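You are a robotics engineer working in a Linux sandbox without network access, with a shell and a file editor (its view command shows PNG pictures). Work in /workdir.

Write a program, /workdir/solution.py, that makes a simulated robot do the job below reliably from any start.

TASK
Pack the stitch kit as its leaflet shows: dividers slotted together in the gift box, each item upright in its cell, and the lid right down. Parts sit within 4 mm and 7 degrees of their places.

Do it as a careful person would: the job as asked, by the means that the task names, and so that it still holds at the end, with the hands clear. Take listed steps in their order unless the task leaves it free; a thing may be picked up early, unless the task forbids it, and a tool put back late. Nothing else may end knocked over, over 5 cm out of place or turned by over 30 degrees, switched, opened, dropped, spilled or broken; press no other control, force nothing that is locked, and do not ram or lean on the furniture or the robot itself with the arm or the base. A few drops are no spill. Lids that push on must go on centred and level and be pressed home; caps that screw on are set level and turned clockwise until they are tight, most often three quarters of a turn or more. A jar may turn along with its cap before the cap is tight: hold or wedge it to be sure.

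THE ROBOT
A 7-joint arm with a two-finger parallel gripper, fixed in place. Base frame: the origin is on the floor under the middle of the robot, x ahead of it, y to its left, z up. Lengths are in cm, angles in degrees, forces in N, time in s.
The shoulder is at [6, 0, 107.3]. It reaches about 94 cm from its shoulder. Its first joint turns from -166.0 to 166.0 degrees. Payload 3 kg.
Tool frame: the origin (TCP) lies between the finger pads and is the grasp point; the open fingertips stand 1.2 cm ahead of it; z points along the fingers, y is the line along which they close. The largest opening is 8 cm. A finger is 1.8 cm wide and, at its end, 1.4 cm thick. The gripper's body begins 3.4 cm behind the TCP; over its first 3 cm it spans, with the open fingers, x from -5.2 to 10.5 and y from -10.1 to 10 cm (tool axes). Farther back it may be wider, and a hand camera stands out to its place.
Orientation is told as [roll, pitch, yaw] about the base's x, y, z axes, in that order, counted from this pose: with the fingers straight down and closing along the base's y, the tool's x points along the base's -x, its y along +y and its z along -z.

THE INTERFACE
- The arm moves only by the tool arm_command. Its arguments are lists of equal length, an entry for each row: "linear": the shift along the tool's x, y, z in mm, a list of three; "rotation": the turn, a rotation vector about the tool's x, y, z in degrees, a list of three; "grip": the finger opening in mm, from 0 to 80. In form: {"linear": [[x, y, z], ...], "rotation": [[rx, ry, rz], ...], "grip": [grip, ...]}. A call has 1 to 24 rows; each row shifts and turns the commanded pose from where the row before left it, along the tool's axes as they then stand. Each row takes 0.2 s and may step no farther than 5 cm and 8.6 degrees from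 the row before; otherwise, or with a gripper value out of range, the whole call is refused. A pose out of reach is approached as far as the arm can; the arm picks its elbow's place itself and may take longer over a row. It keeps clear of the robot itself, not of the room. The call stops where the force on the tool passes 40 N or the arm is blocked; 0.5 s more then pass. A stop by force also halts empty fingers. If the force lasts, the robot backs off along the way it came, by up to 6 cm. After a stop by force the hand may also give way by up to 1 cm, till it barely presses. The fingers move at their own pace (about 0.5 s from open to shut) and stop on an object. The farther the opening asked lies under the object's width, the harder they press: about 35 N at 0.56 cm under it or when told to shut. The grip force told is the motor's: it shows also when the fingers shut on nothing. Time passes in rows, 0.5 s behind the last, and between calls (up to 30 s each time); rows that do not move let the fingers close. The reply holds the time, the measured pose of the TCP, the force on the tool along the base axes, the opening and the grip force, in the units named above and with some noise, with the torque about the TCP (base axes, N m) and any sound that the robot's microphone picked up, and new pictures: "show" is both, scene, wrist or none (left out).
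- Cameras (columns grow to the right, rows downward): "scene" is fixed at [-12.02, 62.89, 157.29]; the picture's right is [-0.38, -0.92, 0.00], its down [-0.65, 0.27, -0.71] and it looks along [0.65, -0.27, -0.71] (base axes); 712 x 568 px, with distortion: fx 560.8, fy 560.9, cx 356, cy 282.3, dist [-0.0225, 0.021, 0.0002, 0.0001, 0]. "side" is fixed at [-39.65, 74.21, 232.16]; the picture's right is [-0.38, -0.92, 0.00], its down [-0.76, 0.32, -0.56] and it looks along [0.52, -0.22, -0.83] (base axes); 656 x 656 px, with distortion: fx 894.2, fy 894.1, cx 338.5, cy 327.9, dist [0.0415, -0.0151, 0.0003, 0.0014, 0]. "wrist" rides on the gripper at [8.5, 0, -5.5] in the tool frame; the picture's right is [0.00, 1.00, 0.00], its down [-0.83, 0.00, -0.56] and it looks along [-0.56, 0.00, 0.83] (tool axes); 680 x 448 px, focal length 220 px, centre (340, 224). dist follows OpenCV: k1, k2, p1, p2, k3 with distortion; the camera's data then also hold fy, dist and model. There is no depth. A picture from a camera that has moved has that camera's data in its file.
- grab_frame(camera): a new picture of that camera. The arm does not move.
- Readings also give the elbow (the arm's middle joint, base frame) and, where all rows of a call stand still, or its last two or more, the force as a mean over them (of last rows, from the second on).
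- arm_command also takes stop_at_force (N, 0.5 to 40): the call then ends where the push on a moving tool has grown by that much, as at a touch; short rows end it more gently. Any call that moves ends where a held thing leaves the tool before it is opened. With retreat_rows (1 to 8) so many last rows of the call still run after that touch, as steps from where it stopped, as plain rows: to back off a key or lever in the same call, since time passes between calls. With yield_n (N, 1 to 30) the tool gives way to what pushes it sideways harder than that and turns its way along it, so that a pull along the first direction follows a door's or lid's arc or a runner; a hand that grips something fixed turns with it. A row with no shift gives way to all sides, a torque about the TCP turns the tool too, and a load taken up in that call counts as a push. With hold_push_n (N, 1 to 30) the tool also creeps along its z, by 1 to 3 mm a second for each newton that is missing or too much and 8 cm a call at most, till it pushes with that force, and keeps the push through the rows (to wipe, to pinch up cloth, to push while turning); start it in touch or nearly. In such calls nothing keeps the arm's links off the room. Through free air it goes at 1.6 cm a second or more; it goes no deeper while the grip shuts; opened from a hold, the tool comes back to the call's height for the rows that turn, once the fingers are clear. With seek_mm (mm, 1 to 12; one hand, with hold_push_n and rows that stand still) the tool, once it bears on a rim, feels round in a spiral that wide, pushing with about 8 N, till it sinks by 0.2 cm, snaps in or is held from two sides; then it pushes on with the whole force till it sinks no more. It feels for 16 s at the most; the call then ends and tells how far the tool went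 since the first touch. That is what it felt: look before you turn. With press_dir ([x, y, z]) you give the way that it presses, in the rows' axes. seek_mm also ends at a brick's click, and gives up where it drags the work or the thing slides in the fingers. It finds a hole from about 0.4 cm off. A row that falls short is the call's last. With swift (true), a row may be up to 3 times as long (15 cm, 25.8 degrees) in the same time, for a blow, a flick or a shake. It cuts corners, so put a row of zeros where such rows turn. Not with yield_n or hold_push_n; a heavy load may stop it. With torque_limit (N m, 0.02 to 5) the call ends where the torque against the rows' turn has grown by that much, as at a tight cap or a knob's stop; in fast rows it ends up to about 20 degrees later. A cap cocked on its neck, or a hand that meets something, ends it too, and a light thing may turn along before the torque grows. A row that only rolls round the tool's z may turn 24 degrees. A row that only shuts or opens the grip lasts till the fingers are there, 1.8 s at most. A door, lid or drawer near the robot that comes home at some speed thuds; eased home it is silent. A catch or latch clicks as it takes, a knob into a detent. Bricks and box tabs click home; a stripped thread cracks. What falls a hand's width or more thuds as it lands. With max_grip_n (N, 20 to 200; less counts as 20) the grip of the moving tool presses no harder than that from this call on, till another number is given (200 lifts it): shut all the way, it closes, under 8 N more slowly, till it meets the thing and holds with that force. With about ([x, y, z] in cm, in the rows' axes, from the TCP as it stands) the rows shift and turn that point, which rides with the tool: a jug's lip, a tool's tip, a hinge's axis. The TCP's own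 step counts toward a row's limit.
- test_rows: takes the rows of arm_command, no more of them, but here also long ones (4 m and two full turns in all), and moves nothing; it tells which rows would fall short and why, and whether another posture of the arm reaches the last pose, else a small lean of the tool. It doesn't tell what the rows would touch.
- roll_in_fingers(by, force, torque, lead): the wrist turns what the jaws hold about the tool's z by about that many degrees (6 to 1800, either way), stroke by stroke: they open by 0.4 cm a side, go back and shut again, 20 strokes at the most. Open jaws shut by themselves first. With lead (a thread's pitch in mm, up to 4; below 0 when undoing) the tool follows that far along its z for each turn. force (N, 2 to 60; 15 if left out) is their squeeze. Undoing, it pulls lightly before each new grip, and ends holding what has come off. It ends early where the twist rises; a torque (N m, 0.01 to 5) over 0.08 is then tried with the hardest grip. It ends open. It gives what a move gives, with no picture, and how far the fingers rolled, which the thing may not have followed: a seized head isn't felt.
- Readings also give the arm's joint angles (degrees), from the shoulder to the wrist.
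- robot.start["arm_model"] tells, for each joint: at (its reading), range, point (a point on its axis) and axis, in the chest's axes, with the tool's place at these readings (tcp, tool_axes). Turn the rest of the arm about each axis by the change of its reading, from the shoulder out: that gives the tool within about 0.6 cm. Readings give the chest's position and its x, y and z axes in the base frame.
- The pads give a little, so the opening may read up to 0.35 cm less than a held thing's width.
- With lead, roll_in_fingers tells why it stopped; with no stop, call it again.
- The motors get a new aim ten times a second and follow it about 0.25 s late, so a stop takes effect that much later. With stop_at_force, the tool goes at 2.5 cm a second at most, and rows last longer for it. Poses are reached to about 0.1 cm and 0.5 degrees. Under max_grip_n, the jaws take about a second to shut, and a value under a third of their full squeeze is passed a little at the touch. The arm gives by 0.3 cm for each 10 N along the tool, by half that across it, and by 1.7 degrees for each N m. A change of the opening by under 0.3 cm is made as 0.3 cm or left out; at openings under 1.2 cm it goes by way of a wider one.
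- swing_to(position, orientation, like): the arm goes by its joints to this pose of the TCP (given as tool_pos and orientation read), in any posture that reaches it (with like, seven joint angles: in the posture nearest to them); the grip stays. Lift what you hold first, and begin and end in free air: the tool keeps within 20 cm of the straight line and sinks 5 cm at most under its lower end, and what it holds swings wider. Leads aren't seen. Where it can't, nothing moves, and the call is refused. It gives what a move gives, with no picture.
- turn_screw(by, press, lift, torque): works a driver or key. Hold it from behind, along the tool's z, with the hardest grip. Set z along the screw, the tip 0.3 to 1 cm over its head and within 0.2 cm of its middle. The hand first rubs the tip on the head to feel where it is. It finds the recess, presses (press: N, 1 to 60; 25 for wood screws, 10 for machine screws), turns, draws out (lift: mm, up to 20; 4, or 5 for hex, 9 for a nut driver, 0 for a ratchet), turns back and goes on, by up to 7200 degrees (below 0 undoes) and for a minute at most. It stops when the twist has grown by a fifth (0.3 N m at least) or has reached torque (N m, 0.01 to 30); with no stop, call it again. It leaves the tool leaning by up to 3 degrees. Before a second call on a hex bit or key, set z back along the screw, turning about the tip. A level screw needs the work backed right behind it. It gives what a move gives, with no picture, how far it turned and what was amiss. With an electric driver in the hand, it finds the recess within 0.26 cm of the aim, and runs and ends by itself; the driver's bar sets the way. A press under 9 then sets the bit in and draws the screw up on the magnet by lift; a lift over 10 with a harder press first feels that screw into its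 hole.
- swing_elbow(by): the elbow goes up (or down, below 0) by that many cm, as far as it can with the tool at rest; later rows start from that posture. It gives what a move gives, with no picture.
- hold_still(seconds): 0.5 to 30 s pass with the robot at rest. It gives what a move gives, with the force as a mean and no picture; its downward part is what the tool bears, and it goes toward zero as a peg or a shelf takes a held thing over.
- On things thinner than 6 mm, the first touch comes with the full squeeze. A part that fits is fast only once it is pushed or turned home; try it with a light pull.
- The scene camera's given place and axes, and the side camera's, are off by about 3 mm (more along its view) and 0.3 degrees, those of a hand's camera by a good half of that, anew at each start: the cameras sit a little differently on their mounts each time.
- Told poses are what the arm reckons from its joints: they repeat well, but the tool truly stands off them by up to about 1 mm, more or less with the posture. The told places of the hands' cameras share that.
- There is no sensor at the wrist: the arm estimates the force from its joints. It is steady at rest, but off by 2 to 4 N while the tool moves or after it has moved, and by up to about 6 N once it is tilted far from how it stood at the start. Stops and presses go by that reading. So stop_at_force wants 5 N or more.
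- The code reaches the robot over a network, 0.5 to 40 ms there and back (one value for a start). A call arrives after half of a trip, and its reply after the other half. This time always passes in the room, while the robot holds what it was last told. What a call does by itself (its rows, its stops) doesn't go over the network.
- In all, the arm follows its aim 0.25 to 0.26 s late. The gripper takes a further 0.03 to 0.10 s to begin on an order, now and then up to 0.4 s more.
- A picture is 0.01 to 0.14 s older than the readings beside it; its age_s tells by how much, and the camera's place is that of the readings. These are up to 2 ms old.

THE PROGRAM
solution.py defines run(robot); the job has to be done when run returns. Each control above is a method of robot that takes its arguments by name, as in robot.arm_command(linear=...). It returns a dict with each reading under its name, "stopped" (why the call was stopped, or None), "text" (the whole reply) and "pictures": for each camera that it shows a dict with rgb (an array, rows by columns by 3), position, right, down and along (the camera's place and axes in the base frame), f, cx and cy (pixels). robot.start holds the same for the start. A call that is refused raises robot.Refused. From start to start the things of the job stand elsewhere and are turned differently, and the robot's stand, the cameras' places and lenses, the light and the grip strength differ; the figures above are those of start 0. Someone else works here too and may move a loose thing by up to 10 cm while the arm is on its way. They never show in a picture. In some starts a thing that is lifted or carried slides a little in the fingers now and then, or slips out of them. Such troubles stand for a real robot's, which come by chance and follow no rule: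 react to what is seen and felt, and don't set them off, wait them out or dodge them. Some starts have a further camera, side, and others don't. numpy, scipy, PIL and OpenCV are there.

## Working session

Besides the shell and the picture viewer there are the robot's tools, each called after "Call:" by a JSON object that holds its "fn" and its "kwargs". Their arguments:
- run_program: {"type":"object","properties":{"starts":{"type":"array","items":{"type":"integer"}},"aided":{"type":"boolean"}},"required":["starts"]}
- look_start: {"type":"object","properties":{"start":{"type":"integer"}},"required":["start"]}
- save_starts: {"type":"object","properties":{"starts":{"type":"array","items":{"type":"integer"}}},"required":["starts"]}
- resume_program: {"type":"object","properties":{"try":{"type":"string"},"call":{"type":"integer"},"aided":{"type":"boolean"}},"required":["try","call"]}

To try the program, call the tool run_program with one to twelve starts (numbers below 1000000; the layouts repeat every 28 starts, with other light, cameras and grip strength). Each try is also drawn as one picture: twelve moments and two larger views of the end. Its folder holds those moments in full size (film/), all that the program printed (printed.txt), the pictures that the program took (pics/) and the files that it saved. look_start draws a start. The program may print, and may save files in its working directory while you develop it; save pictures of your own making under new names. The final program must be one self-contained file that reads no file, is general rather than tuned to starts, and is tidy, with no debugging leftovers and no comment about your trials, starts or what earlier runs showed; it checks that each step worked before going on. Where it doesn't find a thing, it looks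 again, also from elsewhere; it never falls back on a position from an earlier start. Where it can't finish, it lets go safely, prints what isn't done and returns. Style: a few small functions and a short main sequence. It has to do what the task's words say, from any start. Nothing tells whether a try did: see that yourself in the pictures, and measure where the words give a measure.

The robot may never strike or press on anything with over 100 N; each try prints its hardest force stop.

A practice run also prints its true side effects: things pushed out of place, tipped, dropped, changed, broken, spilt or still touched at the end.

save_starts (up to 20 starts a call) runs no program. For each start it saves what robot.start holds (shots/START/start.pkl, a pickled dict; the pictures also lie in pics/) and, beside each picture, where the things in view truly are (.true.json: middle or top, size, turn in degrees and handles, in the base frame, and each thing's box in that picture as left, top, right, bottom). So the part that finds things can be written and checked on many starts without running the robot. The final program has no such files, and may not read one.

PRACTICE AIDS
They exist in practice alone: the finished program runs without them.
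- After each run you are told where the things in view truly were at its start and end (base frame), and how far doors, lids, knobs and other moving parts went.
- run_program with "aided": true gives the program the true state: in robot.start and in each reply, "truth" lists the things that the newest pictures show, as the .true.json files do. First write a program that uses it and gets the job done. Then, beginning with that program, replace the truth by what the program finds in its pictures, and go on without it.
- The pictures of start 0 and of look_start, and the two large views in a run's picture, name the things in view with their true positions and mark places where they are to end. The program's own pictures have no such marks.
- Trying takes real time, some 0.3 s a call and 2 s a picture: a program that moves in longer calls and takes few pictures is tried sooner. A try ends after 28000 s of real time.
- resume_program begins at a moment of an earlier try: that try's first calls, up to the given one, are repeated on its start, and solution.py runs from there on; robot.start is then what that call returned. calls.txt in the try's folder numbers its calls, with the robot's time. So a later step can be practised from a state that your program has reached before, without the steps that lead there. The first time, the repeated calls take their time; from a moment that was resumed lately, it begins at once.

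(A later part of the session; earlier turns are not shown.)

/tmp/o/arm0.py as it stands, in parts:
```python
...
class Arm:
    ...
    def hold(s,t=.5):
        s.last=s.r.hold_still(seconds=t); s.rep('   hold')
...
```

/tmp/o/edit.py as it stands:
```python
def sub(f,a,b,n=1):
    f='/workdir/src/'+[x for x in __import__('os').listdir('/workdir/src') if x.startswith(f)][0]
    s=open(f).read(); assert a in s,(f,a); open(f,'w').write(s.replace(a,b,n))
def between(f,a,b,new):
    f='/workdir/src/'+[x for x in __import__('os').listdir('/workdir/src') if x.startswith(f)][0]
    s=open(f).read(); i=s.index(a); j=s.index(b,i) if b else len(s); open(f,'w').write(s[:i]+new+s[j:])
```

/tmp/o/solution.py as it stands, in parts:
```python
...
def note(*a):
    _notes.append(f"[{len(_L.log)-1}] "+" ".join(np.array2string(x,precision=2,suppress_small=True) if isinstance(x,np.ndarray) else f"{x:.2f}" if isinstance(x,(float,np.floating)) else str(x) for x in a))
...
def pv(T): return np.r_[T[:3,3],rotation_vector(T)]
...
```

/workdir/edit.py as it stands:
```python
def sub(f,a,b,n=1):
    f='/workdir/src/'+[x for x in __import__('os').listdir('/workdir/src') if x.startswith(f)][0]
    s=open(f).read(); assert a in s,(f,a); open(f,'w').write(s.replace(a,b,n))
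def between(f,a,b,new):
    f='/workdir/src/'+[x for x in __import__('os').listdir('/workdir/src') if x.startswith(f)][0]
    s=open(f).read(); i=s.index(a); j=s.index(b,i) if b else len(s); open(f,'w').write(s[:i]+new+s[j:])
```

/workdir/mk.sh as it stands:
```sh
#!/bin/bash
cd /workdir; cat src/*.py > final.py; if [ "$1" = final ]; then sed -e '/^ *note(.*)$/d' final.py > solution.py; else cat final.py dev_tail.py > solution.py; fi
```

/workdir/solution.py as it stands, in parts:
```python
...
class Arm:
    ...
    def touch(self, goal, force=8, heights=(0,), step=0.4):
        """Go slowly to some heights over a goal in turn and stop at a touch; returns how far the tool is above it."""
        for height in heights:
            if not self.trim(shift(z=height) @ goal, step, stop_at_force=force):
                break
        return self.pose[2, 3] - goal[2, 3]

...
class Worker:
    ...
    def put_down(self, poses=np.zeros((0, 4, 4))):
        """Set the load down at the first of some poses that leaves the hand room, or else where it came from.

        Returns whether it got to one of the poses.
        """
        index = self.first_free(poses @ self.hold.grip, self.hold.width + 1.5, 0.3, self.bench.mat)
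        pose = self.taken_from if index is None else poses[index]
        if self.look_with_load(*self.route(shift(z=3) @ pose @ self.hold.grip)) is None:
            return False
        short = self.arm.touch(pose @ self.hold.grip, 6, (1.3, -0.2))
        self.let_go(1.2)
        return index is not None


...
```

```bash
cd /workdir && python3 - <<'EOF'
from edit import *
sub('60','''        short = self.arm.touch(pose @ self.hold.grip, 6, (1.3, -0.2))
        note("put down", self.load.name, short, index, pv(pose))
''','''        self.arm.touch(pose @ self.hold.grip, 6, (1.3, -0.2))
        note("put down", self.load.name, index, pv(pose))
''')
EOF
./mk.sh final && python3 -c "import solution" && cp solution.py old/final_037.py && grep -n "^ *#" solution.py
```

```text
19:# ---------------------------------------------------------------- geometry
105:# ---------------------------------------------------------------- the parts and their shapes
394:# ---------------------------------------------------------------- pictures: colours and edges
396:# hue, its tolerance, least and most saturation, least and most brightness
637:# ---------------------------------------------------------------- where the things are
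640:# how far a pose may be off, along and about a part's own axes
818:# ---------------------------------------------------------------- the arm
831:# the rest of the hand as balls: x, y, z and radius
960:# ---------------------------------------------------------------- looking, carrying and taking hold
962:# where the camera goes over the mat: x, y and its lean
1252:# ---------------------------------------------------------------- the steps of the job
```

Call:
{"fn": "run_program", "kwargs": {"starts": [120,121,122,123,124,125,126,127,128,129,130,131], "aided": false}}

```text
start 120: the program ran to its end; ended at 693 s after 287 calls; force stops 0; side effects: none; picture: runs/037_start120/film.png
truly, at the start (base frame, cm): teal gift box middle [49.1, 42.1, 77.2], turned -45.0 degrees; long divider middle [39.6, 32.5, 76.4], turned -45.0 degrees; short divider middle [55.2, 23.3, 76.4], turned 45.0 degrees; short divider middle [58.8, 19.7, 76.4], turned 45.0 degrees; short divider middle [62.5, 16.0, 76.4], turned 45.0 degrees; short divider middle [66.2, 12.3, 76.4], turned 45.0 degrees; red thread spool middle [27.3, 63.8, 76.8], turned -46.0 degrees; yellow thread spool middle [19.4, 63.6, 76.8], turned 75.0 degrees; green thread spool middle [18.7, 47.9, 76.8], turned 75.0 degrees; blue thread spool middle [24.5, 68.9, 76.8], turned 19.0 degrees; purple thread spool middle [9.6, 63.6, 75.4], turned 42.0 degrees; black thread spool middle [42.2, 64.8, 76.8], turned 40.0 degrees; pink bead pot middle [42.8, 75.6, 75.5], turned -44.0 degrees; brass thimble middle [54.4, 29.4, 76.0], turned -106.0 degrees; orange tape measure middle [13.6, 54.9, 75.7], turned 1.0 degrees; silver pin tin middle [34.1, 66.5, 75.7], turned -175.0 degrees
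truly, at the end (base frame, cm): teal gift box middle [49.4, 42.3, 77.2], turned -45.0 degrees; long divider middle [49.5, 42.3, 76.8], turned -45.0 degrees; short divider middle [44.9, 47.0, 76.8], turned 44.0 degrees; short divider middle [54.0, 37.7, 76.8], turned 44.0 degrees; short divider middle [47.9, 43.8, 76.8], turned 45.0 degrees; short divider middle [51.0, 40.8, 76.8], turned 44.0 degrees; red thread spool middle [45.4, 50.4, 77.2], turned -76.0 degrees; yellow thread spool middle [48.4, 47.3, 77.2], turned 45.0 degrees; green thread spool middle [51.4, 44.2, 77.2], turned 45.0 degrees; blue thread spool middle [54.5, 41.2, 77.2], turned -11.0 degrees; purple thread spool middle [57.5, 38.1, 77.2], turned -98.0 degrees; black thread spool middle [53.6, 34.2, 77.2], turned 25.0 degrees; pink bead pot middle [41.5, 46.6, 77.1], turned -127.0 degrees; brass thimble middle [47.5, 40.3, 76.4], turned -166.0 degrees; orange tape measure middle [50.5, 37.3, 76.1], turned -32.0 degrees; silver pin tin middle [44.4, 43.4, 76.1], turned 168.0 degrees
The kit is packed.

start 121: the program ran to its end; ended at 600 s after 249 calls; force stops 0; side effects: none; picture: runs/037_start121/film.png
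truly, at the start (base frame, cm): teal gift box middle [52.7, 45.6, 77.2], turned -45.0 degrees; long divider middle [43.1, 36.1, 76.4], turned -45.0 degrees; short divider middle [58.7, 26.9, 76.4], turned 45.0 degrees; short divider middle [62.4, 23.2, 76.4], turned 45.0 degrees; short divider middle [66.0, 19.5, 76.4], turned 45.0 degrees; short divider middle [69.7, 15.8, 76.4], turned 45.0 degrees; red thread spool middle [17.6, 66.4, 76.8], turned -95.0 degrees; yellow thread spool middle [34.3, 61.9, 76.8], turned -66.0 degrees; green thread spool middle [35.1, 37.2, 76.8], turned 12.0 degrees; blue thread spool middle [20.9, 56.1, 76.8], turned 45.0 degrees; purple thread spool middle [42.1, 70.3, 76.8], turned 161.0 degrees; black thread spool middle [35.9, 72.1, 76.8], turned -37.0 degrees; pink bead pot middle [31.8, 77.9, 76.7], turned 113.0 degrees; brass thimble middle [22.3, 60.0, 76.0], turned -38.0 degrees; orange tape measure middle [24.7, 49.4, 75.7], turned 136.0 degrees; silver pin tin middle [11.9, 59.3, 75.5], turned -152.0 degrees
truly, at the end (base frame, cm): teal gift box middle [52.8, 45.8, 77.2], turned -45.0 degrees; long divider middle [52.9, 45.8, 76.8], turned -45.0 degrees; short divider middle [54.4, 44.2, 76.8], turned 45.0 degrees; short divider middle [57.4, 41.3, 76.8], turned 45.0 degrees; short divider middle [51.3, 47.3, 76.8], turned 45.0 degrees; short divider middle [48.3, 50.3, 76.8], turned 45.0 degrees; red thread spool middle [48.7, 53.8, 77.2], turned -125.0 degrees; yellow thread spool middle [51.7, 50.8, 77.2], turned -81.0 degrees; green thread spool middle [54.8, 47.7, 77.2], turned 12.0 degrees; blue thread spool middle [57.7, 44.7, 77.2], turned 15.0 degrees; purple thread spool middle [61.0, 41.6, 77.2], turned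 147.0 degrees; black thread spool middle [57.0, 37.7, 77.2], turned -52.0 degrees; pink bead pot middle [44.8, 49.8, 77.1], turned 83.0 degrees; brass thimble middle [50.9, 43.7, 76.4], turned -67.0 degrees; orange tape measure middle [53.9, 40.8, 76.1], turned 107.0 degrees; silver pin tin middle [47.8, 46.9, 76.1], turned -105.0 degrees
The kit is packed.

start 122: the program ran to its end; ended at 646 s after 254 calls; force stops 0; side effects: none; picture: runs/037_start122/film.png
truly, at the start (base frame, cm): teal gift box middle [59.8, 38.5, 77.2], turned -45.0 degrees; long divider middle [50.2, 29.0, 76.4], turned -45.0 degrees; short divider middle [65.8, 19.8, 76.4], turned 45.0 degrees; short divider middle [69.4, 16.1, 76.4], turned 45.0 degrees; short divider middle [73.1, 12.4, 76.4], turned 45.0 degrees; short divider middle [76.8, 8.8, 76.4], turned 45.0 degrees; red thread spool middle [28.7, 58.3, 76.8], turned 143.0 degrees; yellow thread spool middle [31.1, 65.8, 76.8], turned 12.0 degrees; green thread spool middle [51.1, 64.1, 76.8], turned 136.0 degrees; blue thread spool middle [38.0, 68.8, 76.8], turned -76.0 degrees; purple thread spool middle [49.5, 52.7, 76.8], turned 149.0 degrees; black thread spool middle [42.6, 45.2, 76.8], turned 149.0 degrees; pink bead pot middle [43.1, 29.5, 76.7], turned 57.0 degrees; brass thimble middle [41.3, 50.6, 76.0], turned 65.0 degrees; orange tape measure middle [22.4, 52.0, 75.7], turned -81.0 degrees; silver pin tin middle [49.1, 72.0, 75.5], turned 142.0 degrees
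truly, at the end (base frame, cm): teal gift box middle [59.7, 38.6, 77.2], turned -45.0 degrees; long divider middle [59.7, 38.6, 76.8], turned -45.0 degrees; short divider middle [61.3, 37.1, 76.8], turned 45.0 degrees; short divider middle [55.2, 43.2, 76.8], turned 45.0 degrees; short divider middle [58.3, 40.1, 76.8], turned 45.0 degrees; short divider middle [64.3, 34.1, 76.8], turned 45.0 degrees; red thread spool middle [55.6, 46.7, 77.2], turned 113.0 degrees; yellow thread spool middle [58.7, 43.6, 77.2], turned -18.0 degrees; green thread spool middle [61.9, 40.6, 77.2], turned 121.0 degrees; blue thread spool middle [64.8, 37.5, 77.2], turned -91.0 degrees; purple thread spool middle [67.8, 34.4, 77.2], turned 149.0 degrees; black thread spool middle [63.8, 30.4, 77.2], turned 147.0 degrees; pink bead pot middle [51.8, 42.7, 77.1], turned 57.0 degrees; brass thimble middle [57.8, 36.7, 76.4], turned 50.0 degrees; orange tape measure middle [60.8, 33.6, 76.1], turned -111.0 degrees; silver pin tin middle [54.7, 39.6, 76.1], turned -49.0 degrees
The kit is packed.

start 123: the program ran to its end; ended at 559 s after 233 calls; force stops 0; side effects: none; picture: runs/037_start123/film.png
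truly, at the start (base frame, cm): teal gift box middle [63.3, 35.0, 77.2], turned -45.0 degrees; long divider middle [53.7, 25.4, 76.4], turned -45.0 degrees; short divider middle [69.3, 16.2, 76.4], turned 45.0 degrees; short divider middle [73.0, 12.6, 76.4], turned 45.0 degrees; short divider middle [76.7, 8.9, 76.4], turned 45.0 degrees; short divider middle [80.3, 5.2, 76.4], turned 45.0 degrees; red thread spool middle [48.1, 68.4, 76.8], turned 17.0 degrees; yellow thread spool middle [55.7, 17.9, 76.8], turned 150.0 degrees; green thread spool middle [43.2, 49.7, 76.8], turned -131.0 degrees; blue thread spool middle [48.5, 60.5, 76.8], turned 172.0 degrees; purple thread spool middle [47.5, 38.2, 76.8], turned 143.0 degrees; black thread spool middle [38.8, 64.1, 76.8], turned 12.0 degrees; pink bead pot middle [78.4, 35.3, 76.7], turned -26.0 degrees; brass thimble middle [44.3, 28.3, 76.0], turned 87.0 degrees; orange tape measure middle [34.3, 57.5, 75.7], turned -179.0 degrees; silver pin tin middle [54.0, 55.9, 75.7], turned 137.0 degrees
truly, at the end (base frame, cm): teal gift box middle [63.5, 35.2, 77.2], turned -45.0 degrees; long divider middle [63.5, 35.2, 76.8], turned -45.0 degrees; short divider middle [59.0, 39.7, 76.8], turned 46.0 degrees; short divider middle [68.1, 30.6, 76.8], turned 45.0 degrees; short divider middle [62.0, 36.7, 76.8], turned 45.0 degrees; short divider middle [65.1, 33.6, 76.8], turned 45.0 degrees; red thread spool middle [59.4, 43.2, 77.2], turned 2.0 degrees; yellow thread spool middle [62.4, 40.2, 77.2], turned -179.0 degrees; green thread spool middle [65.6, 37.1, 77.2], turned -146.0 degrees; blue thread spool middle [68.6, 34.0, 77.2], turned 158.0 degrees; purple thread spool middle [71.6, 31.0, 77.2], turned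 144.0 degrees; black thread spool middle [67.7, 27.1, 77.2], turned -2.0 degrees; pink bead pot middle [55.5, 39.3, 77.1], turned -11.0 degrees; brass thimble middle [61.5, 33.2, 76.4], turned 103.0 degrees; orange tape measure middle [64.5, 30.2, 76.1], turned 166.0 degrees; silver pin tin middle [58.5, 36.2, 76.1], turned 138.0 degrees
The kit is packed.

start 124: the program ran to its end; ended at 582 s after 233 calls; force stops 0; side effects: none; picture: runs/037_start124/film.png
truly, at the start (base frame, cm): teal gift box middle [66.8, 38.5, 77.2], turned -45.0 degrees; long divider middle [57.0, 28.5, 76.4], turned -44.0 degrees; short divider middle [72.7, 19.5, 76.4], turned 46.0 degrees; short divider middle [76.4, 15.8, 76.4], turned 46.0 degrees; short divider middle [80.1, 12.2, 76.4], turned 46.0 degrees; short divider middle [83.8, 8.6, 76.4], turned 46.0 degrees; red thread spool middle [66.4, 27.3, 76.8], turned 126.0 degrees; yellow thread spool middle [40.3, 56.5, 76.8], turned 172.0 degrees; green thread spool middle [59.5, 58.4, 76.8], turned 85.0 degrees; blue thread spool middle [47.1, 45.4, 76.8], turned 72.0 degrees; purple thread spool middle [28.5, 53.7, 76.8], turned -141.0 degrees; black thread spool middle [51.0, 67.8, 76.8], turned 164.0 degrees; pink bead pot middle [36.4, 63.0, 76.7], turned -9.0 degrees; brass thimble middle [53.7, 51.2, 76.0], turned -139.0 degrees; orange tape measure middle [43.5, 49.9, 75.7], turned 107.0 degrees; silver pin tin middle [39.3, 42.9, 75.7], turned -159.0 degrees
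truly, at the end (base frame, cm): teal gift box middle [67.2, 38.5, 77.2], turned -46.0 degrees; long divider middle [67.2, 38.5, 76.8], turned -46.0 degrees; short divider middle [62.7, 43.2, 76.8], turned 45.0 degrees; short divider middle [71.7, 33.9, 76.8], turned 43.0 degrees; short divider middle [65.7, 40.0, 76.8], turned 44.0 degrees; short divider middle [68.7, 36.9, 76.8], turned 44.0 degrees; red thread spool middle [63.3, 46.6, 77.2], turned 141.0 degrees; yellow thread spool middle [66.2, 43.5, 77.2], turned 156.0 degrees; green thread spool middle [69.1, 40.5, 77.2], turned 85.0 degrees; blue thread spool middle [72.1, 37.3, 77.2], turned 72.0 degrees; purple thread spool middle [75.2, 34.4, 77.2], turned -171.0 degrees; black thread spool middle [71.2, 30.4, 77.2], turned 149.0 degrees; pink bead pot middle [59.1, 42.8, 77.1], turned -24.0 degrees; brass thimble middle [65.2, 36.5, 76.4], turned -139.0 degrees; orange tape measure middle [68.2, 33.5, 76.1], turned 91.0 degrees; silver pin tin middle [62.2, 39.6, 76.1], turned -174.0 degrees
The kit is packed.

start 125: the program ran to its end; ended at 573 s after 236 calls; force stops 0; side effects: none; picture: runs/037_start125/film.png
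truly, at the start (base frame, cm): teal gift box middle [63.3, 35.0, 77.2], turned -45.0 degrees; long divider middle [53.4, 25.1, 76.4], turned -45.0 degrees; short divider middle [68.9, 15.9, 76.4], turned 45.0 degrees; short divider middle [72.6, 12.2, 76.4], turned 45.0 degrees; short divider middle [76.3, 8.5, 76.4], turned 45.0 degrees; short divider middle [79.9, 4.8, 76.4], turned 45.0 degrees; red thread spool middle [50.1, 68.1, 76.8], turned 165.0 degrees; yellow thread spool middle [53.3, 57.3, 76.8], turned -86.0 degrees; green thread spool middle [39.7, 53.5, 76.8], turned 164.0 degrees; blue thread spool middle [44.0, 63.9, 76.8], turned 43.0 degrees; purple thread spool middle [23.1, 51.1, 76.8], turned -114.0 degrees; black thread spool middle [78.9, 37.3, 76.8], turned 122.0 degrees; pink bead pot middle [34.7, 39.7, 76.7], turned -141.0 degrees; brass thimble middle [39.9, 32.1, 76.0], turned 165.0 degrees; orange tape measure middle [35.9, 59.7, 75.7], turned -161.0 degrees; silver pin tin middle [52.0, 49.0, 75.7], turned -82.0 degrees
truly, at the end (base frame, cm): teal gift box middle [63.1, 35.0, 77.2], turned -45.0 degrees; long divider middle [63.1, 35.0, 76.8], turned -46.0 degrees; short divider middle [58.6, 39.7, 76.8], turned 45.0 degrees; short divider middle [67.6, 30.4, 76.8], turned 45.0 degrees; short divider middle [61.7, 36.5, 76.8], turned 45.0 degrees; short divider middle [64.6, 33.4, 76.8], turned 45.0 degrees; red thread spool middle [59.1, 43.1, 77.2], turned 150.0 degrees; yellow thread spool middle [62.1, 40.1, 77.2], turned -86.0 degrees; green thread spool middle [65.2, 37.1, 77.2], turned 149.0 degrees; blue thread spool middle [68.1, 33.8, 77.2], turned 29.0 degrees; purple thread spool middle [71.2, 30.9, 77.2],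 turned -143.0 degrees; black thread spool middle [67.3, 27.0, 77.2], turned 137.0 degrees; pink bead pot middle [55.2, 39.3, 77.1], turned -156.0 degrees; brass thimble middle [61.3, 33.2, 76.4], turned 166.0 degrees; orange tape measure middle [64.3, 30.1, 76.1], turned -176.0 degrees; silver pin tin middle [58.1, 36.1, 76.1], turned -80.0 degrees
The kit is packed.

start 126: the program ran to its end; ended at 622 s after 258 calls; force stops 0; side effects: none; picture: runs/037_start126/film.png
truly, at the start (base frame, cm): teal gift box middle [63.3, 35.0, 77.2], turned -45.0 degrees; long divider middle [53.7, 25.4, 76.4], turned -45.0 degrees; short divider middle [69.3, 16.2, 76.4], turned 45.0 degrees; short divider middle [73.0, 12.6, 76.4], turned 45.0 degrees; short divider middle [76.7, 8.9, 76.4], turned 45.0 degrees; short divider middle [80.3, 5.2, 76.4], turned 45.0 degrees; red thread spool middle [34.4, 39.4, 76.8], turned -31.0 degrees; yellow thread spool middle [22.9, 55.8, 75.4], turned -140.0 degrees; green thread spool middle [38.4, 59.9, 76.8], turned 20.0 degrees; blue thread spool middle [31.6, 53.0, 76.8], turned 94.0 degrees; purple thread spool middle [37.5, 43.0, 76.8], turned 121.0 degrees; black thread spool middle [28.9, 45.1, 76.8], turned -47.0 degrees; pink bead pot middle [60.7, 26.0, 76.7], turned -121.0 degrees; brass thimble middle [45.4, 36.2, 76.0], turned 82.0 degrees; orange tape measure middle [46.8, 65.3, 75.7], turned -129.0 degrees; silver pin tin middle [54.5, 65.6, 75.7], turned -51.0 degrees
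truly, at the end (base frame, cm): teal gift box middle [63.0, 35.0, 77.2], turned -46.0 degrees; long divider middle [63.0, 35.1, 76.8], turned -46.0 degrees; short divider middle [58.5, 39.7, 76.8], turned 45.0 degrees; short divider middle [67.5, 30.4, 76.8], turned 45.0 degrees; short divider middle [61.6, 36.6, 76.8], turned 45.0 degrees; short divider middle [64.5, 33.5, 76.8], turned 44.0 degrees; red thread spool middle [59.1, 43.2, 77.2], turned -61.0 degrees; yellow thread spool middle [62.1, 40.0, 77.2], turned 102.0 degrees; green thread spool middle [64.9, 36.9, 77.2], turned 5.0 degrees; blue thread spool middle [67.9, 33.7, 77.2], turned 79.0 degrees; purple thread spool middle [71.2, 30.7, 77.2], turned 106.0 degrees; black thread spool middle [67.1, 26.8, 77.2], turned -61.0 degrees; pink bead pot middle [55.1, 39.3, 77.1], turned -106.0 degrees; brass thimble middle [61.1, 33.2, 76.4], turned 82.0 degrees; orange tape measure middle [64.0, 30.0, 76.1], turned -144.0 degrees; silver pin tin middle [58.1, 36.1, 76.1], turned -67.0 degrees
The kit is packed.

start 127: the program ran to its end; ended at 574 s after 241 calls; force stops 0; side effects: none; picture: runs/037_start127/film.png
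truly, at the start (base frame, cm): teal gift box middle [56.2, 27.9, 77.2], turned -45.0 degrees; long divider middle [46.7, 18.4, 76.4], turned -45.0 degrees; short divider middle [62.2, 9.2, 76.4], turned 45.0 degrees; short divider middle [65.9, 5.5, 76.4], turned 45.0 degrees; short divider middle [69.6, 1.8, 76.4], turned 45.0 degrees; short divider middle [73.3, -1.9, 76.4], turned 45.0 degrees; red thread spool middle [31.8, 53.4, 76.8], turned 32.0 degrees; yellow thread spool middle [24.8, 40.1, 76.8], turned 55.0 degrees; green thread spool middle [49.8, 53.3, 76.8], turned 33.0 degrees; blue thread spool middle [42.5, 59.6, 76.8], turned -73.0 degrees; purple thread spool middle [41.3, 53.0, 76.8], turned 141.0 degrees; black thread spool middle [22.0, 49.4, 76.8], turned -124.0 degrees; pink bead pot middle [45.5, 25.0, 76.7], turned -6.0 degrees; brass thimble middle [32.5, 44.6, 76.0], turned -62.0 degrees; orange tape measure middle [25.2, 31.2, 75.4], turned 119.0 degrees; silver pin tin middle [45.0, 49.8, 75.7], turned 151.0 degrees
truly, at the end (base frame, cm): teal gift box middle [56.3, 28.0, 77.2], turned -46.0 degrees; long divider middle [56.3, 28.0, 76.8], turned -46.0 degrees; short divider middle [57.8, 26.5, 76.8], turned 44.0 degrees; short divider middle [60.8, 23.4, 76.8], turned 43.0 degrees; short divider middle [54.8, 29.6, 76.8], turned 44.0 degrees; short divider middle [51.8, 32.6, 76.8], turned 44.0 degrees; red thread spool middle [52.2, 36.1, 77.2], turned 16.0 degrees; yellow thread spool middle [55.3, 32.9, 77.2], turned 39.0 degrees; green thread spool middle [58.2, 30.1, 77.2], turned 33.0 degrees; blue thread spool middle [61.3, 26.8, 77.2], turned -87.0 degrees; purple thread spool middle [64.2, 23.8, 77.2], turned 126.0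 degrees; black thread spool middle [60.3, 19.9, 77.2], turned -153.0 degrees; pink bead pot middle [48.4, 32.4, 77.1], turned 9.0 degrees; brass thimble middle [54.3, 26.2, 76.4], turned -77.0 degrees; orange tape measure middle [57.3, 23.0, 76.1], turned 106.0 degrees; silver pin tin middle [51.2, 29.1, 76.1], turned 140.0 degrees
The kit is packed.

start 128: the program ran to its end; ended at 687 s after 295 calls; force stops 0; side effects: none; picture: runs/037_start128/film.png
truly, at the start (base frame, cm): teal gift box middle [49.2, 42.1, 77.2], turned -45.0 degrees; long divider middle [39.6, 32.5, 76.4], turned -45.0 degrees; short divider middle [55.2, 23.3, 76.4], turned 45.0 degrees; short divider middle [58.8, 19.6, 76.4], turned 45.0 degrees; short divider middle [62.5, 16.0, 76.4], turned 45.0 degrees; short divider middle [66.2, 12.3, 76.4], turned 45.0 degrees; red thread spool middle [15.8, 50.1, 76.8], turned -98.0 degrees; yellow thread spool middle [32.8, 33.7, 76.8], turned -35.0 degrees; green thread spool middle [26.5, 55.2, 76.8], turned -22.0 degrees; blue thread spool middle [37.8, 42.5, 76.8], turned -117.0 degrees; purple thread spool middle [25.5, 42.7, 76.8], turned -147.0 degrees; black thread spool middle [19.7, 68.4, 76.8], turned -58.0 degrees; pink bead pot middle [50.6, 29.3, 76.7], turned -107.0 degrees; brass thimble middle [47.5, 32.9, 76.0], turned 52.0 degrees; orange tape measure middle [9.9, 58.1, 75.7], turned 54.0 degrees; silver pin tin middle [13.9, 63.2, 75.7], turned -108.0 degrees
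truly, at the end (base frame, cm): teal gift box middle [49.1, 42.1, 77.2], turned -46.0 degrees; long divider middle [49.1, 42.1, 76.8], turned -46.0 degrees; short divider middle [50.6, 40.6, 76.8], turned 45.0 degrees; short divider middle [53.7, 37.5, 76.8], turned 45.0 degrees; short divider middle [47.6, 43.7, 76.8], turned 45.0 degrees; short divider middle [44.6, 46.7, 76.8], turned 45.0 degrees; red thread spool middle [45.1, 50.2, 77.2], turned -141.0 degrees; yellow thread spool middle [48.2, 47.2, 77.2], turned -35.0 degrees; green thread spool middle [51.2, 44.0, 77.2], turned -53.0 degrees; blue thread spool middle [54.1, 41.0, 77.2], turned -117.0 degrees; purple thread spool middle [57.2, 37.8, 77.2], turned -162.0 degrees; black thread spool middle [53.2, 34.0, 77.2], turned -87.0 degrees; pink bead pot middle [41.3, 46.4, 77.1], turned -92.0 degrees; brass thimble middle [47.2, 40.2, 76.4], turned 53.0 degrees; orange tape measure middle [50.2, 37.1, 76.1], turned 9.0 degrees; silver pin tin middle [44.1, 43.2, 76.1], turned -153.0 degrees
The kit is packed.

start 129: the program ran to its end; ended at 1348 s after 604 calls; force stops 1, the hardest at 40 N; side effects: none; picture: runs/037_start129/film.png
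truly, at the start (base frame, cm): teal gift box middle [63.3, 27.9, 77.2], turned -45.0 degrees; long divider middle [53.7, 18.4, 76.4], turned -45.0 degrees; short divider middle [69.3, 9.2, 76.4], turned 45.0 degrees; short divider middle [73.0, 5.5, 76.4], turned 45.0 degrees; short divider middle [76.7, 1.8, 76.4], turned 45.0 degrees; short divider middle [80.3, -1.9, 76.4], turned 45.0 degrees; red thread spool middle [35.3, 38.4, 76.8], turned -46.0 degrees; yellow thread spool middle [44.5, 60.4, 76.8], turned -126.0 degrees; green thread spool middle [28.7, 41.6, 76.8], turned 92.0 degrees; blue thread spool middle [60.5, 19.5, 76.8], turned 43.0 degrees; purple thread spool middle [47.2, 41.4, 76.8], turned -178.0 degrees; black thread spool middle [41.7, 56.7, 76.8], turned -141.0 degrees; pink bead pot middle [59.2, 49.0, 76.7], turned -128.0 degrees; brass thimble middle [49.0, 18.9, 76.0], turned -142.0 degrees; orange tape measure middle [37.0, 53.0, 75.7], turned -81.0 degrees; silver pin tin middle [32.0, 49.3, 75.7], turned 171.0 degrees
truly, at the end (base frame, cm): teal gift box middle [58.1, 23.4, 77.2], turned -45.0 degrees; long divider middle [58.1, 23.3, 76.8], turned -45.0 degrees; short divider middle [56.6, 24.9, 76.8], turned 45.0 degrees; short divider middle [62.7, 18.8, 76.8], turned 45.0 degrees; short divider middle [59.7, 21.8, 76.8], turned 45.0 degrees; short divider middle [53.5, 27.9, 76.8], turned 44.0 degrees; red thread spool middle [53.8, 31.5, 77.2], turned -60.0 degrees; yellow thread spool middle [56.8, 28.1, 77.2], turned -141.0 degrees; green thread spool middle [60.3, 25.4, 77.2], turned 78.0 degrees; blue thread spool middle [63.4, 22.5, 77.2], turned 59.0 degrees; purple thread spool middle [67.1, 20.0, 77.2],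 turned -175.0 degrees; black thread spool middle [62.5, 15.2, 77.2], turned -138.0 degrees; pink bead pot middle [50.4, 28.0, 77.1], turned -129.0 degrees; brass thimble middle [56.3, 21.5, 76.4], turned -125.0 degrees; orange tape measure middle [59.3, 18.4, 76.1], turned -94.0 degrees; silver pin tin middle [53.1, 24.6, 76.1], turned 143.0 degrees
Not finished: the lid does not go in. Not packed: lid.

start 130: the program ran to its end; ended at 661 s after 283 calls; force stops 0; side effects: none; picture: runs/037_start130/film.png
truly, at the start (base frame, cm): teal gift box middle [52.7, 31.5, 77.2], turned -45.0 degrees; long divider middle [43.1, 21.9, 76.4], turned -45.0 degrees; short divider middle [58.7, 12.7, 76.4], turned 45.0 degrees; short divider middle [62.4, 9.0, 76.4], turned 45.0 degrees; short divider middle [66.0, 5.4, 76.4], turned 45.0 degrees; short divider middle [69.7, 1.7, 76.4], turned 45.0 degrees; red thread spool middle [45.1, 65.9, 75.4], turned -39.0 degrees; yellow thread spool middle [25.4, 58.9, 76.8], turned 157.0 degrees; green thread spool middle [21.6, 43.6, 76.8], turned -80.0 degrees; blue thread spool middle [19.9, 53.4, 76.8], turned 27.0 degrees; purple thread spool middle [40.5, 55.4, 76.8], turned -180.0 degrees; black thread spool middle [41.2, 46.9, 76.8], turned 3.0 degrees; pink bead pot middle [35.9, 24.0, 76.7], turned 51.0 degrees; brass thimble middle [37.3, 63.2, 76.0], turned -147.0 degrees; orange tape measure middle [36.2, 43.3, 75.7], turned 53.0 degrees; silver pin tin middle [30.6, 36.9, 75.7], turned 149.0 degrees
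truly, at the end (base frame, cm): teal gift box middle [52.9, 31.5, 77.2], turned -45.0 degrees; long divider middle [53.0, 31.5, 76.8], turned -45.0 degrees; short divider middle [48.4, 36.1, 76.8], turned 45.0 degrees; short divider middle [57.5, 27.0, 76.8], turned 45.0 degrees; short divider middle [51.4, 33.1, 76.8], turned 44.0 degrees; short divider middle [54.5, 29.9, 76.8], turned 44.0 degrees; red thread spool middle [49.0, 39.4, 77.2], turned -128.0 degrees; yellow thread spool middle [51.8, 36.5, 77.2], turned 127.0 degrees; green thread spool middle [54.9, 33.4, 77.2], turned -110.0 degrees; blue thread spool middle [57.8, 30.3, 77.2], turned -3.0 degrees; purple thread spool middle [60.9, 27.3, 77.2], turned 165.0 degrees; black thread spool middle [57.0, 23.4, 77.2], turned -11.0 degrees; pink bead pot middle [45.0, 35.7, 77.1], turned 51.0 degrees; brass thimble middle [51.0, 29.6, 76.4], turned -161.0 degrees; orange tape measure middle [54.0, 26.5, 76.1], turned 38.0 degrees; silver pin tin middle [48.0, 32.6, 76.1], turned 134.0 degrees
The kit is packed.

start 131: the program ran to its end; ended at 585 s after 240 calls; force stops 0; side effects: none; picture: runs/037_start131/film.png
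truly, at the start (base frame, cm): teal gift box middle [49.1, 35.0, 77.2], turned -45.0 degrees; long divider middle [39.6, 25.5, 76.4], turned -45.0 degrees; short divider middle [55.2, 16.3, 76.4], turned 45.0 degrees; short divider middle [58.8, 12.6, 76.4], turned 45.0 degrees; short divider middle [62.5, 8.9, 76.4], turned 45.0 degrees; short divider middle [66.2, 5.2, 76.4], turned 45.0 degrees; red thread spool middle [36.4, 56.5, 76.8], turned -180.0 degrees; yellow thread spool middle [25.0, 35.8, 76.8], turned 134.0 degrees; green thread spool middle [13.6, 55.0, 76.8], turned -45.0 degrees; blue thread spool middle [31.7, 39.7, 76.8], turned 164.0 degrees; purple thread spool middle [38.6, 50.8, 76.8], turned 164.0 degrees; black thread spool middle [26.7, 44.7, 76.8], turned 42.0 degrees; pink bead pot middle [41.4, 29.7, 76.7], turned -137.0 degrees; brass thimble middle [29.5, 57.9, 76.0], turned 56.0 degrees; orange tape measure middle [39.3, 64.6, 75.7], turned 134.0 degrees; silver pin tin middle [12.6, 46.1, 75.7], turned 135.0 degrees
truly, at the end (base frame, cm): teal gift box middle [49.4, 35.1, 77.2], turned -45.0 degrees; long divider middle [49.4, 35.1, 76.8], turned -45.0 degrees; short divider middle [51.0, 33.6, 76.8], turned 45.0 degrees; short divider middle [53.9, 30.6, 76.8], turned 45.0 degrees; short divider middle [48.0, 36.7, 76.8], turned 45.0 degrees; short divider middle [44.9, 39.7, 76.8], turned 42.0 degrees; red thread spool middle [45.4, 43.1, 77.2], turned 166.0 degrees; yellow thread spool middle [48.4, 40.0, 77.2], turned 119.0 degrees; green thread spool middle [51.4, 37.1, 77.2], turned -90.0 degrees; blue thread spool middle [54.3, 33.9, 77.2], turned 149.0 degrees; purple thread spool middle [57.4, 30.9, 77.2], turned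 149.0 degrees; black thread spool middle [53.5, 27.0, 77.2], turned 27.0 degrees; pink bead pot middle [41.5, 39.3, 77.1], turned -137.0 degrees; brass thimble middle [47.5, 33.1, 76.4], turned 27.0 degrees; orange tape measure middle [50.5, 30.0, 76.1], turned 119.0 degrees; silver pin tin middle [44.6, 36.2, 76.1], turned 105.0 degrees
The kit is packed.
```

View /workdir/runs/037_start129/film.png

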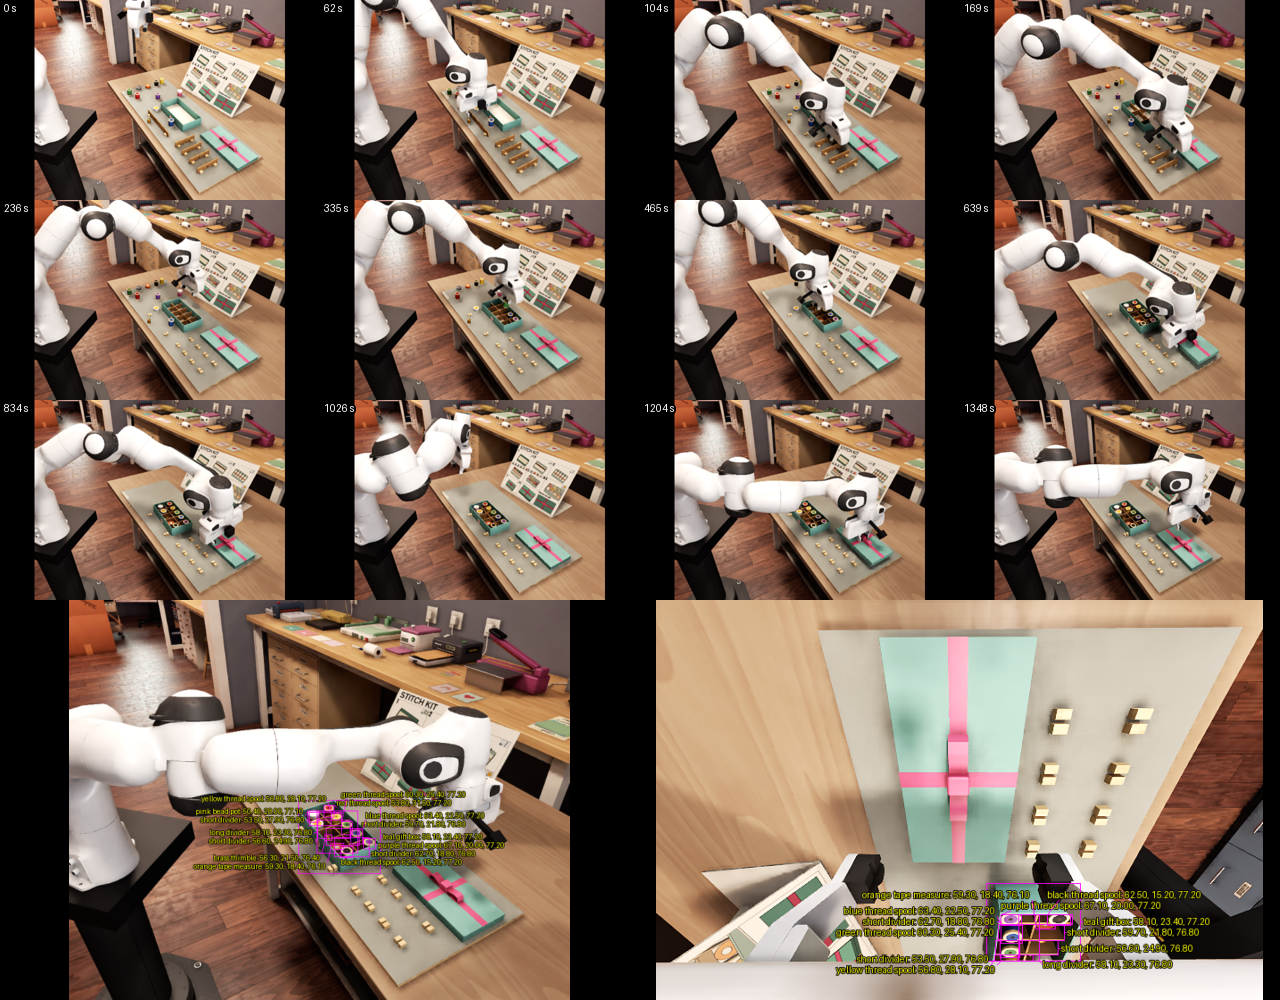

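```bash
cd /workdir && ls runs/037_start129 runs/037_start129/film; ls runs/037_start129/pics | wc -l; ls runs/037_start129/pics | tr '\n' ' ' | head -c 3000; echo; sed -n '225,300p' runs/037_start129/calls.txt | cut -c1-200; cat dev_tail.py; cat sh.py
```

```text
runs/037_start129:
calls.txt
film
film.png
pics
printed.txt
solution.py

runs/037_start129/film:
00_0s.png
01_62s.png
02_104s.png
03_169s.png
04_236s.png
05_335s.png
06_465s.png
07_639s.png
08_834s.png
09_1026s.png
10_1204s.png
11_1348s.png
310
000_scene.json 000_scene.png 000_side.json 000_side.png 000_wrist.json 000_wrist.png 001_scene.json 001_scene.png 002_scene.json 002_scene.png 003_wrist.json 003_wrist.png 006_wrist.json 006_wrist.png 007_wrist.json 007_wrist.png 008_wrist.json 008_wrist.png 010_wrist.json 010_wrist.png 011_wrist.json 011_wrist.png 012_wrist.json 012_wrist.png 014_wrist.json 014_wrist.png 015_wrist.json 015_wrist.png 022_wrist.json 022_wrist.png 026_wrist.json 026_wrist.png 034_wrist.json 034_wrist.png 035_wrist.json 035_wrist.png 042_wrist.json 042_wrist.png 046_wrist.json 046_wrist.png 053_wrist.json 053_wrist.png 057_wrist.json 057_wrist.png 058_wrist.json 058_wrist.png 065_wrist.json 065_wrist.png 069_wrist.json 069_wrist.png 078_wrist.json 078_wrist.png 079_wrist.json 079_wrist.png 085_wrist.json 085_wrist.png 089_wrist.json 089_wrist.png 098_wrist.json 098_wrist.png 100_wrist.json 100_wrist.png 106_wrist.json 106_wrist.png 109_wrist.json 109_wrist.png 118_wrist.json 118_wrist.png 120_wrist.json 120_wrist.png 125_wrist.json 125_wrist.png 129_wrist.json 129_wrist.png 138_wrist.json 138_wrist.png 139_wrist.json 139_wrist.png 144_wrist.json 144_wrist.png 150_wrist.json 150_wrist.png 151_wrist.json 151_wrist.png 157_wrist.json 157_wrist.png 163_wrist.json 163_wrist.png 164_wrist.json 164_wrist.png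 169_wrist.json 169_wrist.png 175_wrist.json 175_wrist.png 176_wrist.json 176_wrist.png 182_wrist.json 182_wrist.png 187_wrist.json 187_wrist.png 188_wrist.json 188_wrist.png 194_wrist.json 194_wrist.png 199_wrist.json 199_wrist.png 201_wrist.json 201_wrist.png 206_wrist.json 206_wrist.png 212_wrist.json 212_wrist.png 213_wrist.json 213_wrist.png 218_wrist.json 218_wrist.png 224_wrist.json 224_wrist.png 225_wrist.json 225_wrist.png 230_wrist.json 230_wrist.png 236_wrist.json 236_wrist.png 237_wrist.json 237_wrist.png 242_wrist.json 242_wrist.png 248_wrist.json 248_wrist.png 249_wrist.json 249_wrist.png 254_wrist.json 254_wrist.png 260_wrist.json 260_wrist.png 261_wrist.json 261_wrist.png 266_wrist.json 266_wrist.png 272_wrist.json 272_wrist.png 273_wrist.json 273_wrist.png 274_wrist.json 274_wrist.png 279_wrist.json 279_wrist.png 287_wrist.json 287_wrist.png 288_wrist.json 288_wrist.png 295_wrist.json 295_wrist.png 296_wrist.json 296_wrist.png 304_wrist.json 304_wrist.png 309_wrist.json 309_wrist.png 310_wrist.json 310_wrist.png 316_wrist.json 316_wrist.png 323_wrist.json 323_wrist.png 330_wrist.json 330_wrist.png 338_wrist.json 338_wrist.png 343_wrist.json 343_wrist.png 344_wrist.json 344_wrist.png 349_wrist.json 349_wrist.png 357_wrist.json 357_wrist.png 364_wrist.json 364_wrist.png 371_wrist.json 371_wrist.png 377_wrist.json 377_wrist.png 378_wrist.json 378_wrist.png 383_wrist.json 383_wrist.png 390_wrist.json 390_wrist.png 392_wrist.json 392_wrist.png 399_wrist.json 399_wrist.png 406_wrist.json 406_wrist.png 411_wrist.json 411_wrist.png 412_wrist.json 412_wrist.png 418_wrist.json 418_wrist.png 425_wrist.json 425_wrist.png 432_wrist.json 432_wrist.png 440_wrist.json 
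225 535.4 s arm_command
226 536.7 s arm_command
227 537.8 s arm_command
228 541.0 s arm_command
229 543.0 s arm_command
230 545.4 s arm_command
231 546.8 s arm_command
232 548.0 s arm_command
233 550.2 s arm_command
234 553.2 s arm_command
235 558.2 s arm_command
236 560.2 s arm_command
237 563.5 s arm_command
238 564.9 s arm_command
239 566.0 s arm_command
240 569.2 s arm_command
241 572.4 s arm_command
242 573.7 s arm_command
243 575.2 s arm_command
244 577.2 s arm_command
245 578.3 s arm_command
246 579.5 s arm_command
247 581.7 s arm_command
248 585.0 s arm_command
249 588.5 s arm_command
250 589.8 s arm_command
251 591.4 s arm_command
252 593.4 s arm_command
253 594.5 s arm_command
254 595.6 s arm_command
255 597.9 s arm_command
256 601.0 s arm_command
257 604.6 s arm_command
258 606.0 s arm_command
259 607.5 s arm_command
260 609.7 s arm_command
261 610.8 s arm_command
262 612.0 s arm_command
263 615.0 s arm_command
264 617.7 s arm_command
265 619.4 s arm_command
266 620.6 s arm_command
267 621.7 s arm_command
268 625.8 s arm_command
269 630.9 s arm_command
270 632.7 s arm_command
271 636.0 s arm_command
272 637.4 s arm_command
273 638.5 s arm_command
274 642.0 s arm_command
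275 645.6 s arm_command
276 646.9 s arm_command
277 648.5 s arm_command
278 650.8 s arm_command
279 651.9 s arm_command
280 653.0 s arm_command
281 655.2 s arm_command
282 658.6 s arm_command
283 660.0 s arm_command
284 661.5 s arm_command
285 663.5 s arm_command
286 664.6 s arm_command
287 665.8 s arm_command
288 668.0 s arm_command
289 671.4 s arm_command
290 672.8 s arm_command
291 674.3 s arm_command
292 676.6 s arm_command
293 677.7 s arm_command
294 678.8 s arm_command
295 681.9 s arm_command
296 684.4 s arm_command
297 686.2 s arm_command
298 687.3 s arm_command
299 688.4 s arm_command
300 692.6 s arm_command


import pickle as _pk, builtins as _bi
_notes=[]
def note(*a):
    _notes.append(f"[{len(_L.log)-1}] "+" ".join(np.array2string(x,precision=2,suppress_small=True) if isinstance(x,np.ndarray) else f"{x:.2f}" if isinstance(x,(float,np.floating)) else str(x) for x in a))
class _Log:
    def __init__(s,robot):
        s._r=robot; s.start=robot.start; s.Refused=robot.Refused; s.log=[]; s._add('start',{},robot.start)
    def _add(s,n,k,r):
        d={a:b for a,b in r.items() if a!='pictures'}
        d['pictures']={c:{a:b for a,b in p.items() if a!='rgb'} for c,p in (r.get('pictures') or {}).items()}
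        s.log.append((n,k,d))
        if r.get('stopped'): _notes.append(f"[{len(s.log)-1}] STOP {r['stopped']} F={r.get('ft_force')} z={r.get('tool_pos')}")
        for a,b in r.items():
            if a.startswith('out of reach') or 'sound' in a or 'heard' in a: _notes.append(f"[{len(s.log)-1}] {a}: {b}")
    def __getattr__(s,n):
        def f(**k):
            r=getattr(s._r,n)(**k); s._add(n,k,r); return r
        return f
def pv(T): return np.r_[T[:3,3],rotation_vector(T)]
_run=run
def run(robot):
    global _L
    _L=_Log(robot)
    try: _run(_L)
    finally:
        _pk.dump(_L.log,open('log.pkl','wb')); open('notes.txt','w').write("\n".join(_notes)+"\n")
"""sh.py RUN call... : wrist pictures (flipped) at these calls"""
from off import *
import sys,glob,os
d=os.path.basename(glob.glob(f'runs/{sys.argv[1]}*')[0]); L=geo.runlog(d); P=geo.runpics(d)
idx=[i for i,(n,a,r) in enumerate(L) if 'wrist' in r['pictures']]
ims=[]
for c in sys.argv[2:]:
    i=min(idx,key=lambda i:abs(i-int(c))); im=np.ascontiguousarray(P[idx.index(i)]['rgb'][::-1,::-1,::-1].astype(np.uint8)); cv2.putText(im,str(i),(5,25),0,.8,(0,255,255),2); ims.append(im)
mont(ims,2,'v/a.png')
```

```bash
cd /workdir && cat > sp.py <<'EOF'
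"""sp.py RUNDIR call... : wrist pictures straight from pics/"""
import sys,cv2,numpy as np
d=sys.argv[1]; ims=[]
for c in sys.argv[2:]:
    im=cv2.imread(f'runs/{d}/pics/{int(c):03d}_wrist.png'); cv2.putText(im,c,(5,25),0,.8,(0,255,255),2); ims.append(cv2.resize(im,None,fx=.75,fy=.75,interpolation=cv2.INTER_AREA))
while len(ims)%3: ims.append(ims[0]*0)
cv2.imwrite('v/a.png',np.vstack([np.hstack(ims[i:i+3]) for i in range(0,len(ims),3)]))
EOF
python3 sp.py 037_start129 249 261 266 272 273 274 279 287 288 295 296 304; cat runs/037_start129/printed.txt; cat runs/037_start129/pics/279_wrist.json
```

```text
Not finished: the lid does not go in. Not packed: lid.
{"position": [44.45, 20.26, 89.95], "right": [0.697, 0.6708, 0.2532], "down": [0.4755, -0.6967, 0.5371], "along": [0.5368, -0.254, -0.8046], "f": 219.9, "cx": 340.0, "cy": 224.0, "age_s": 0.105}
```

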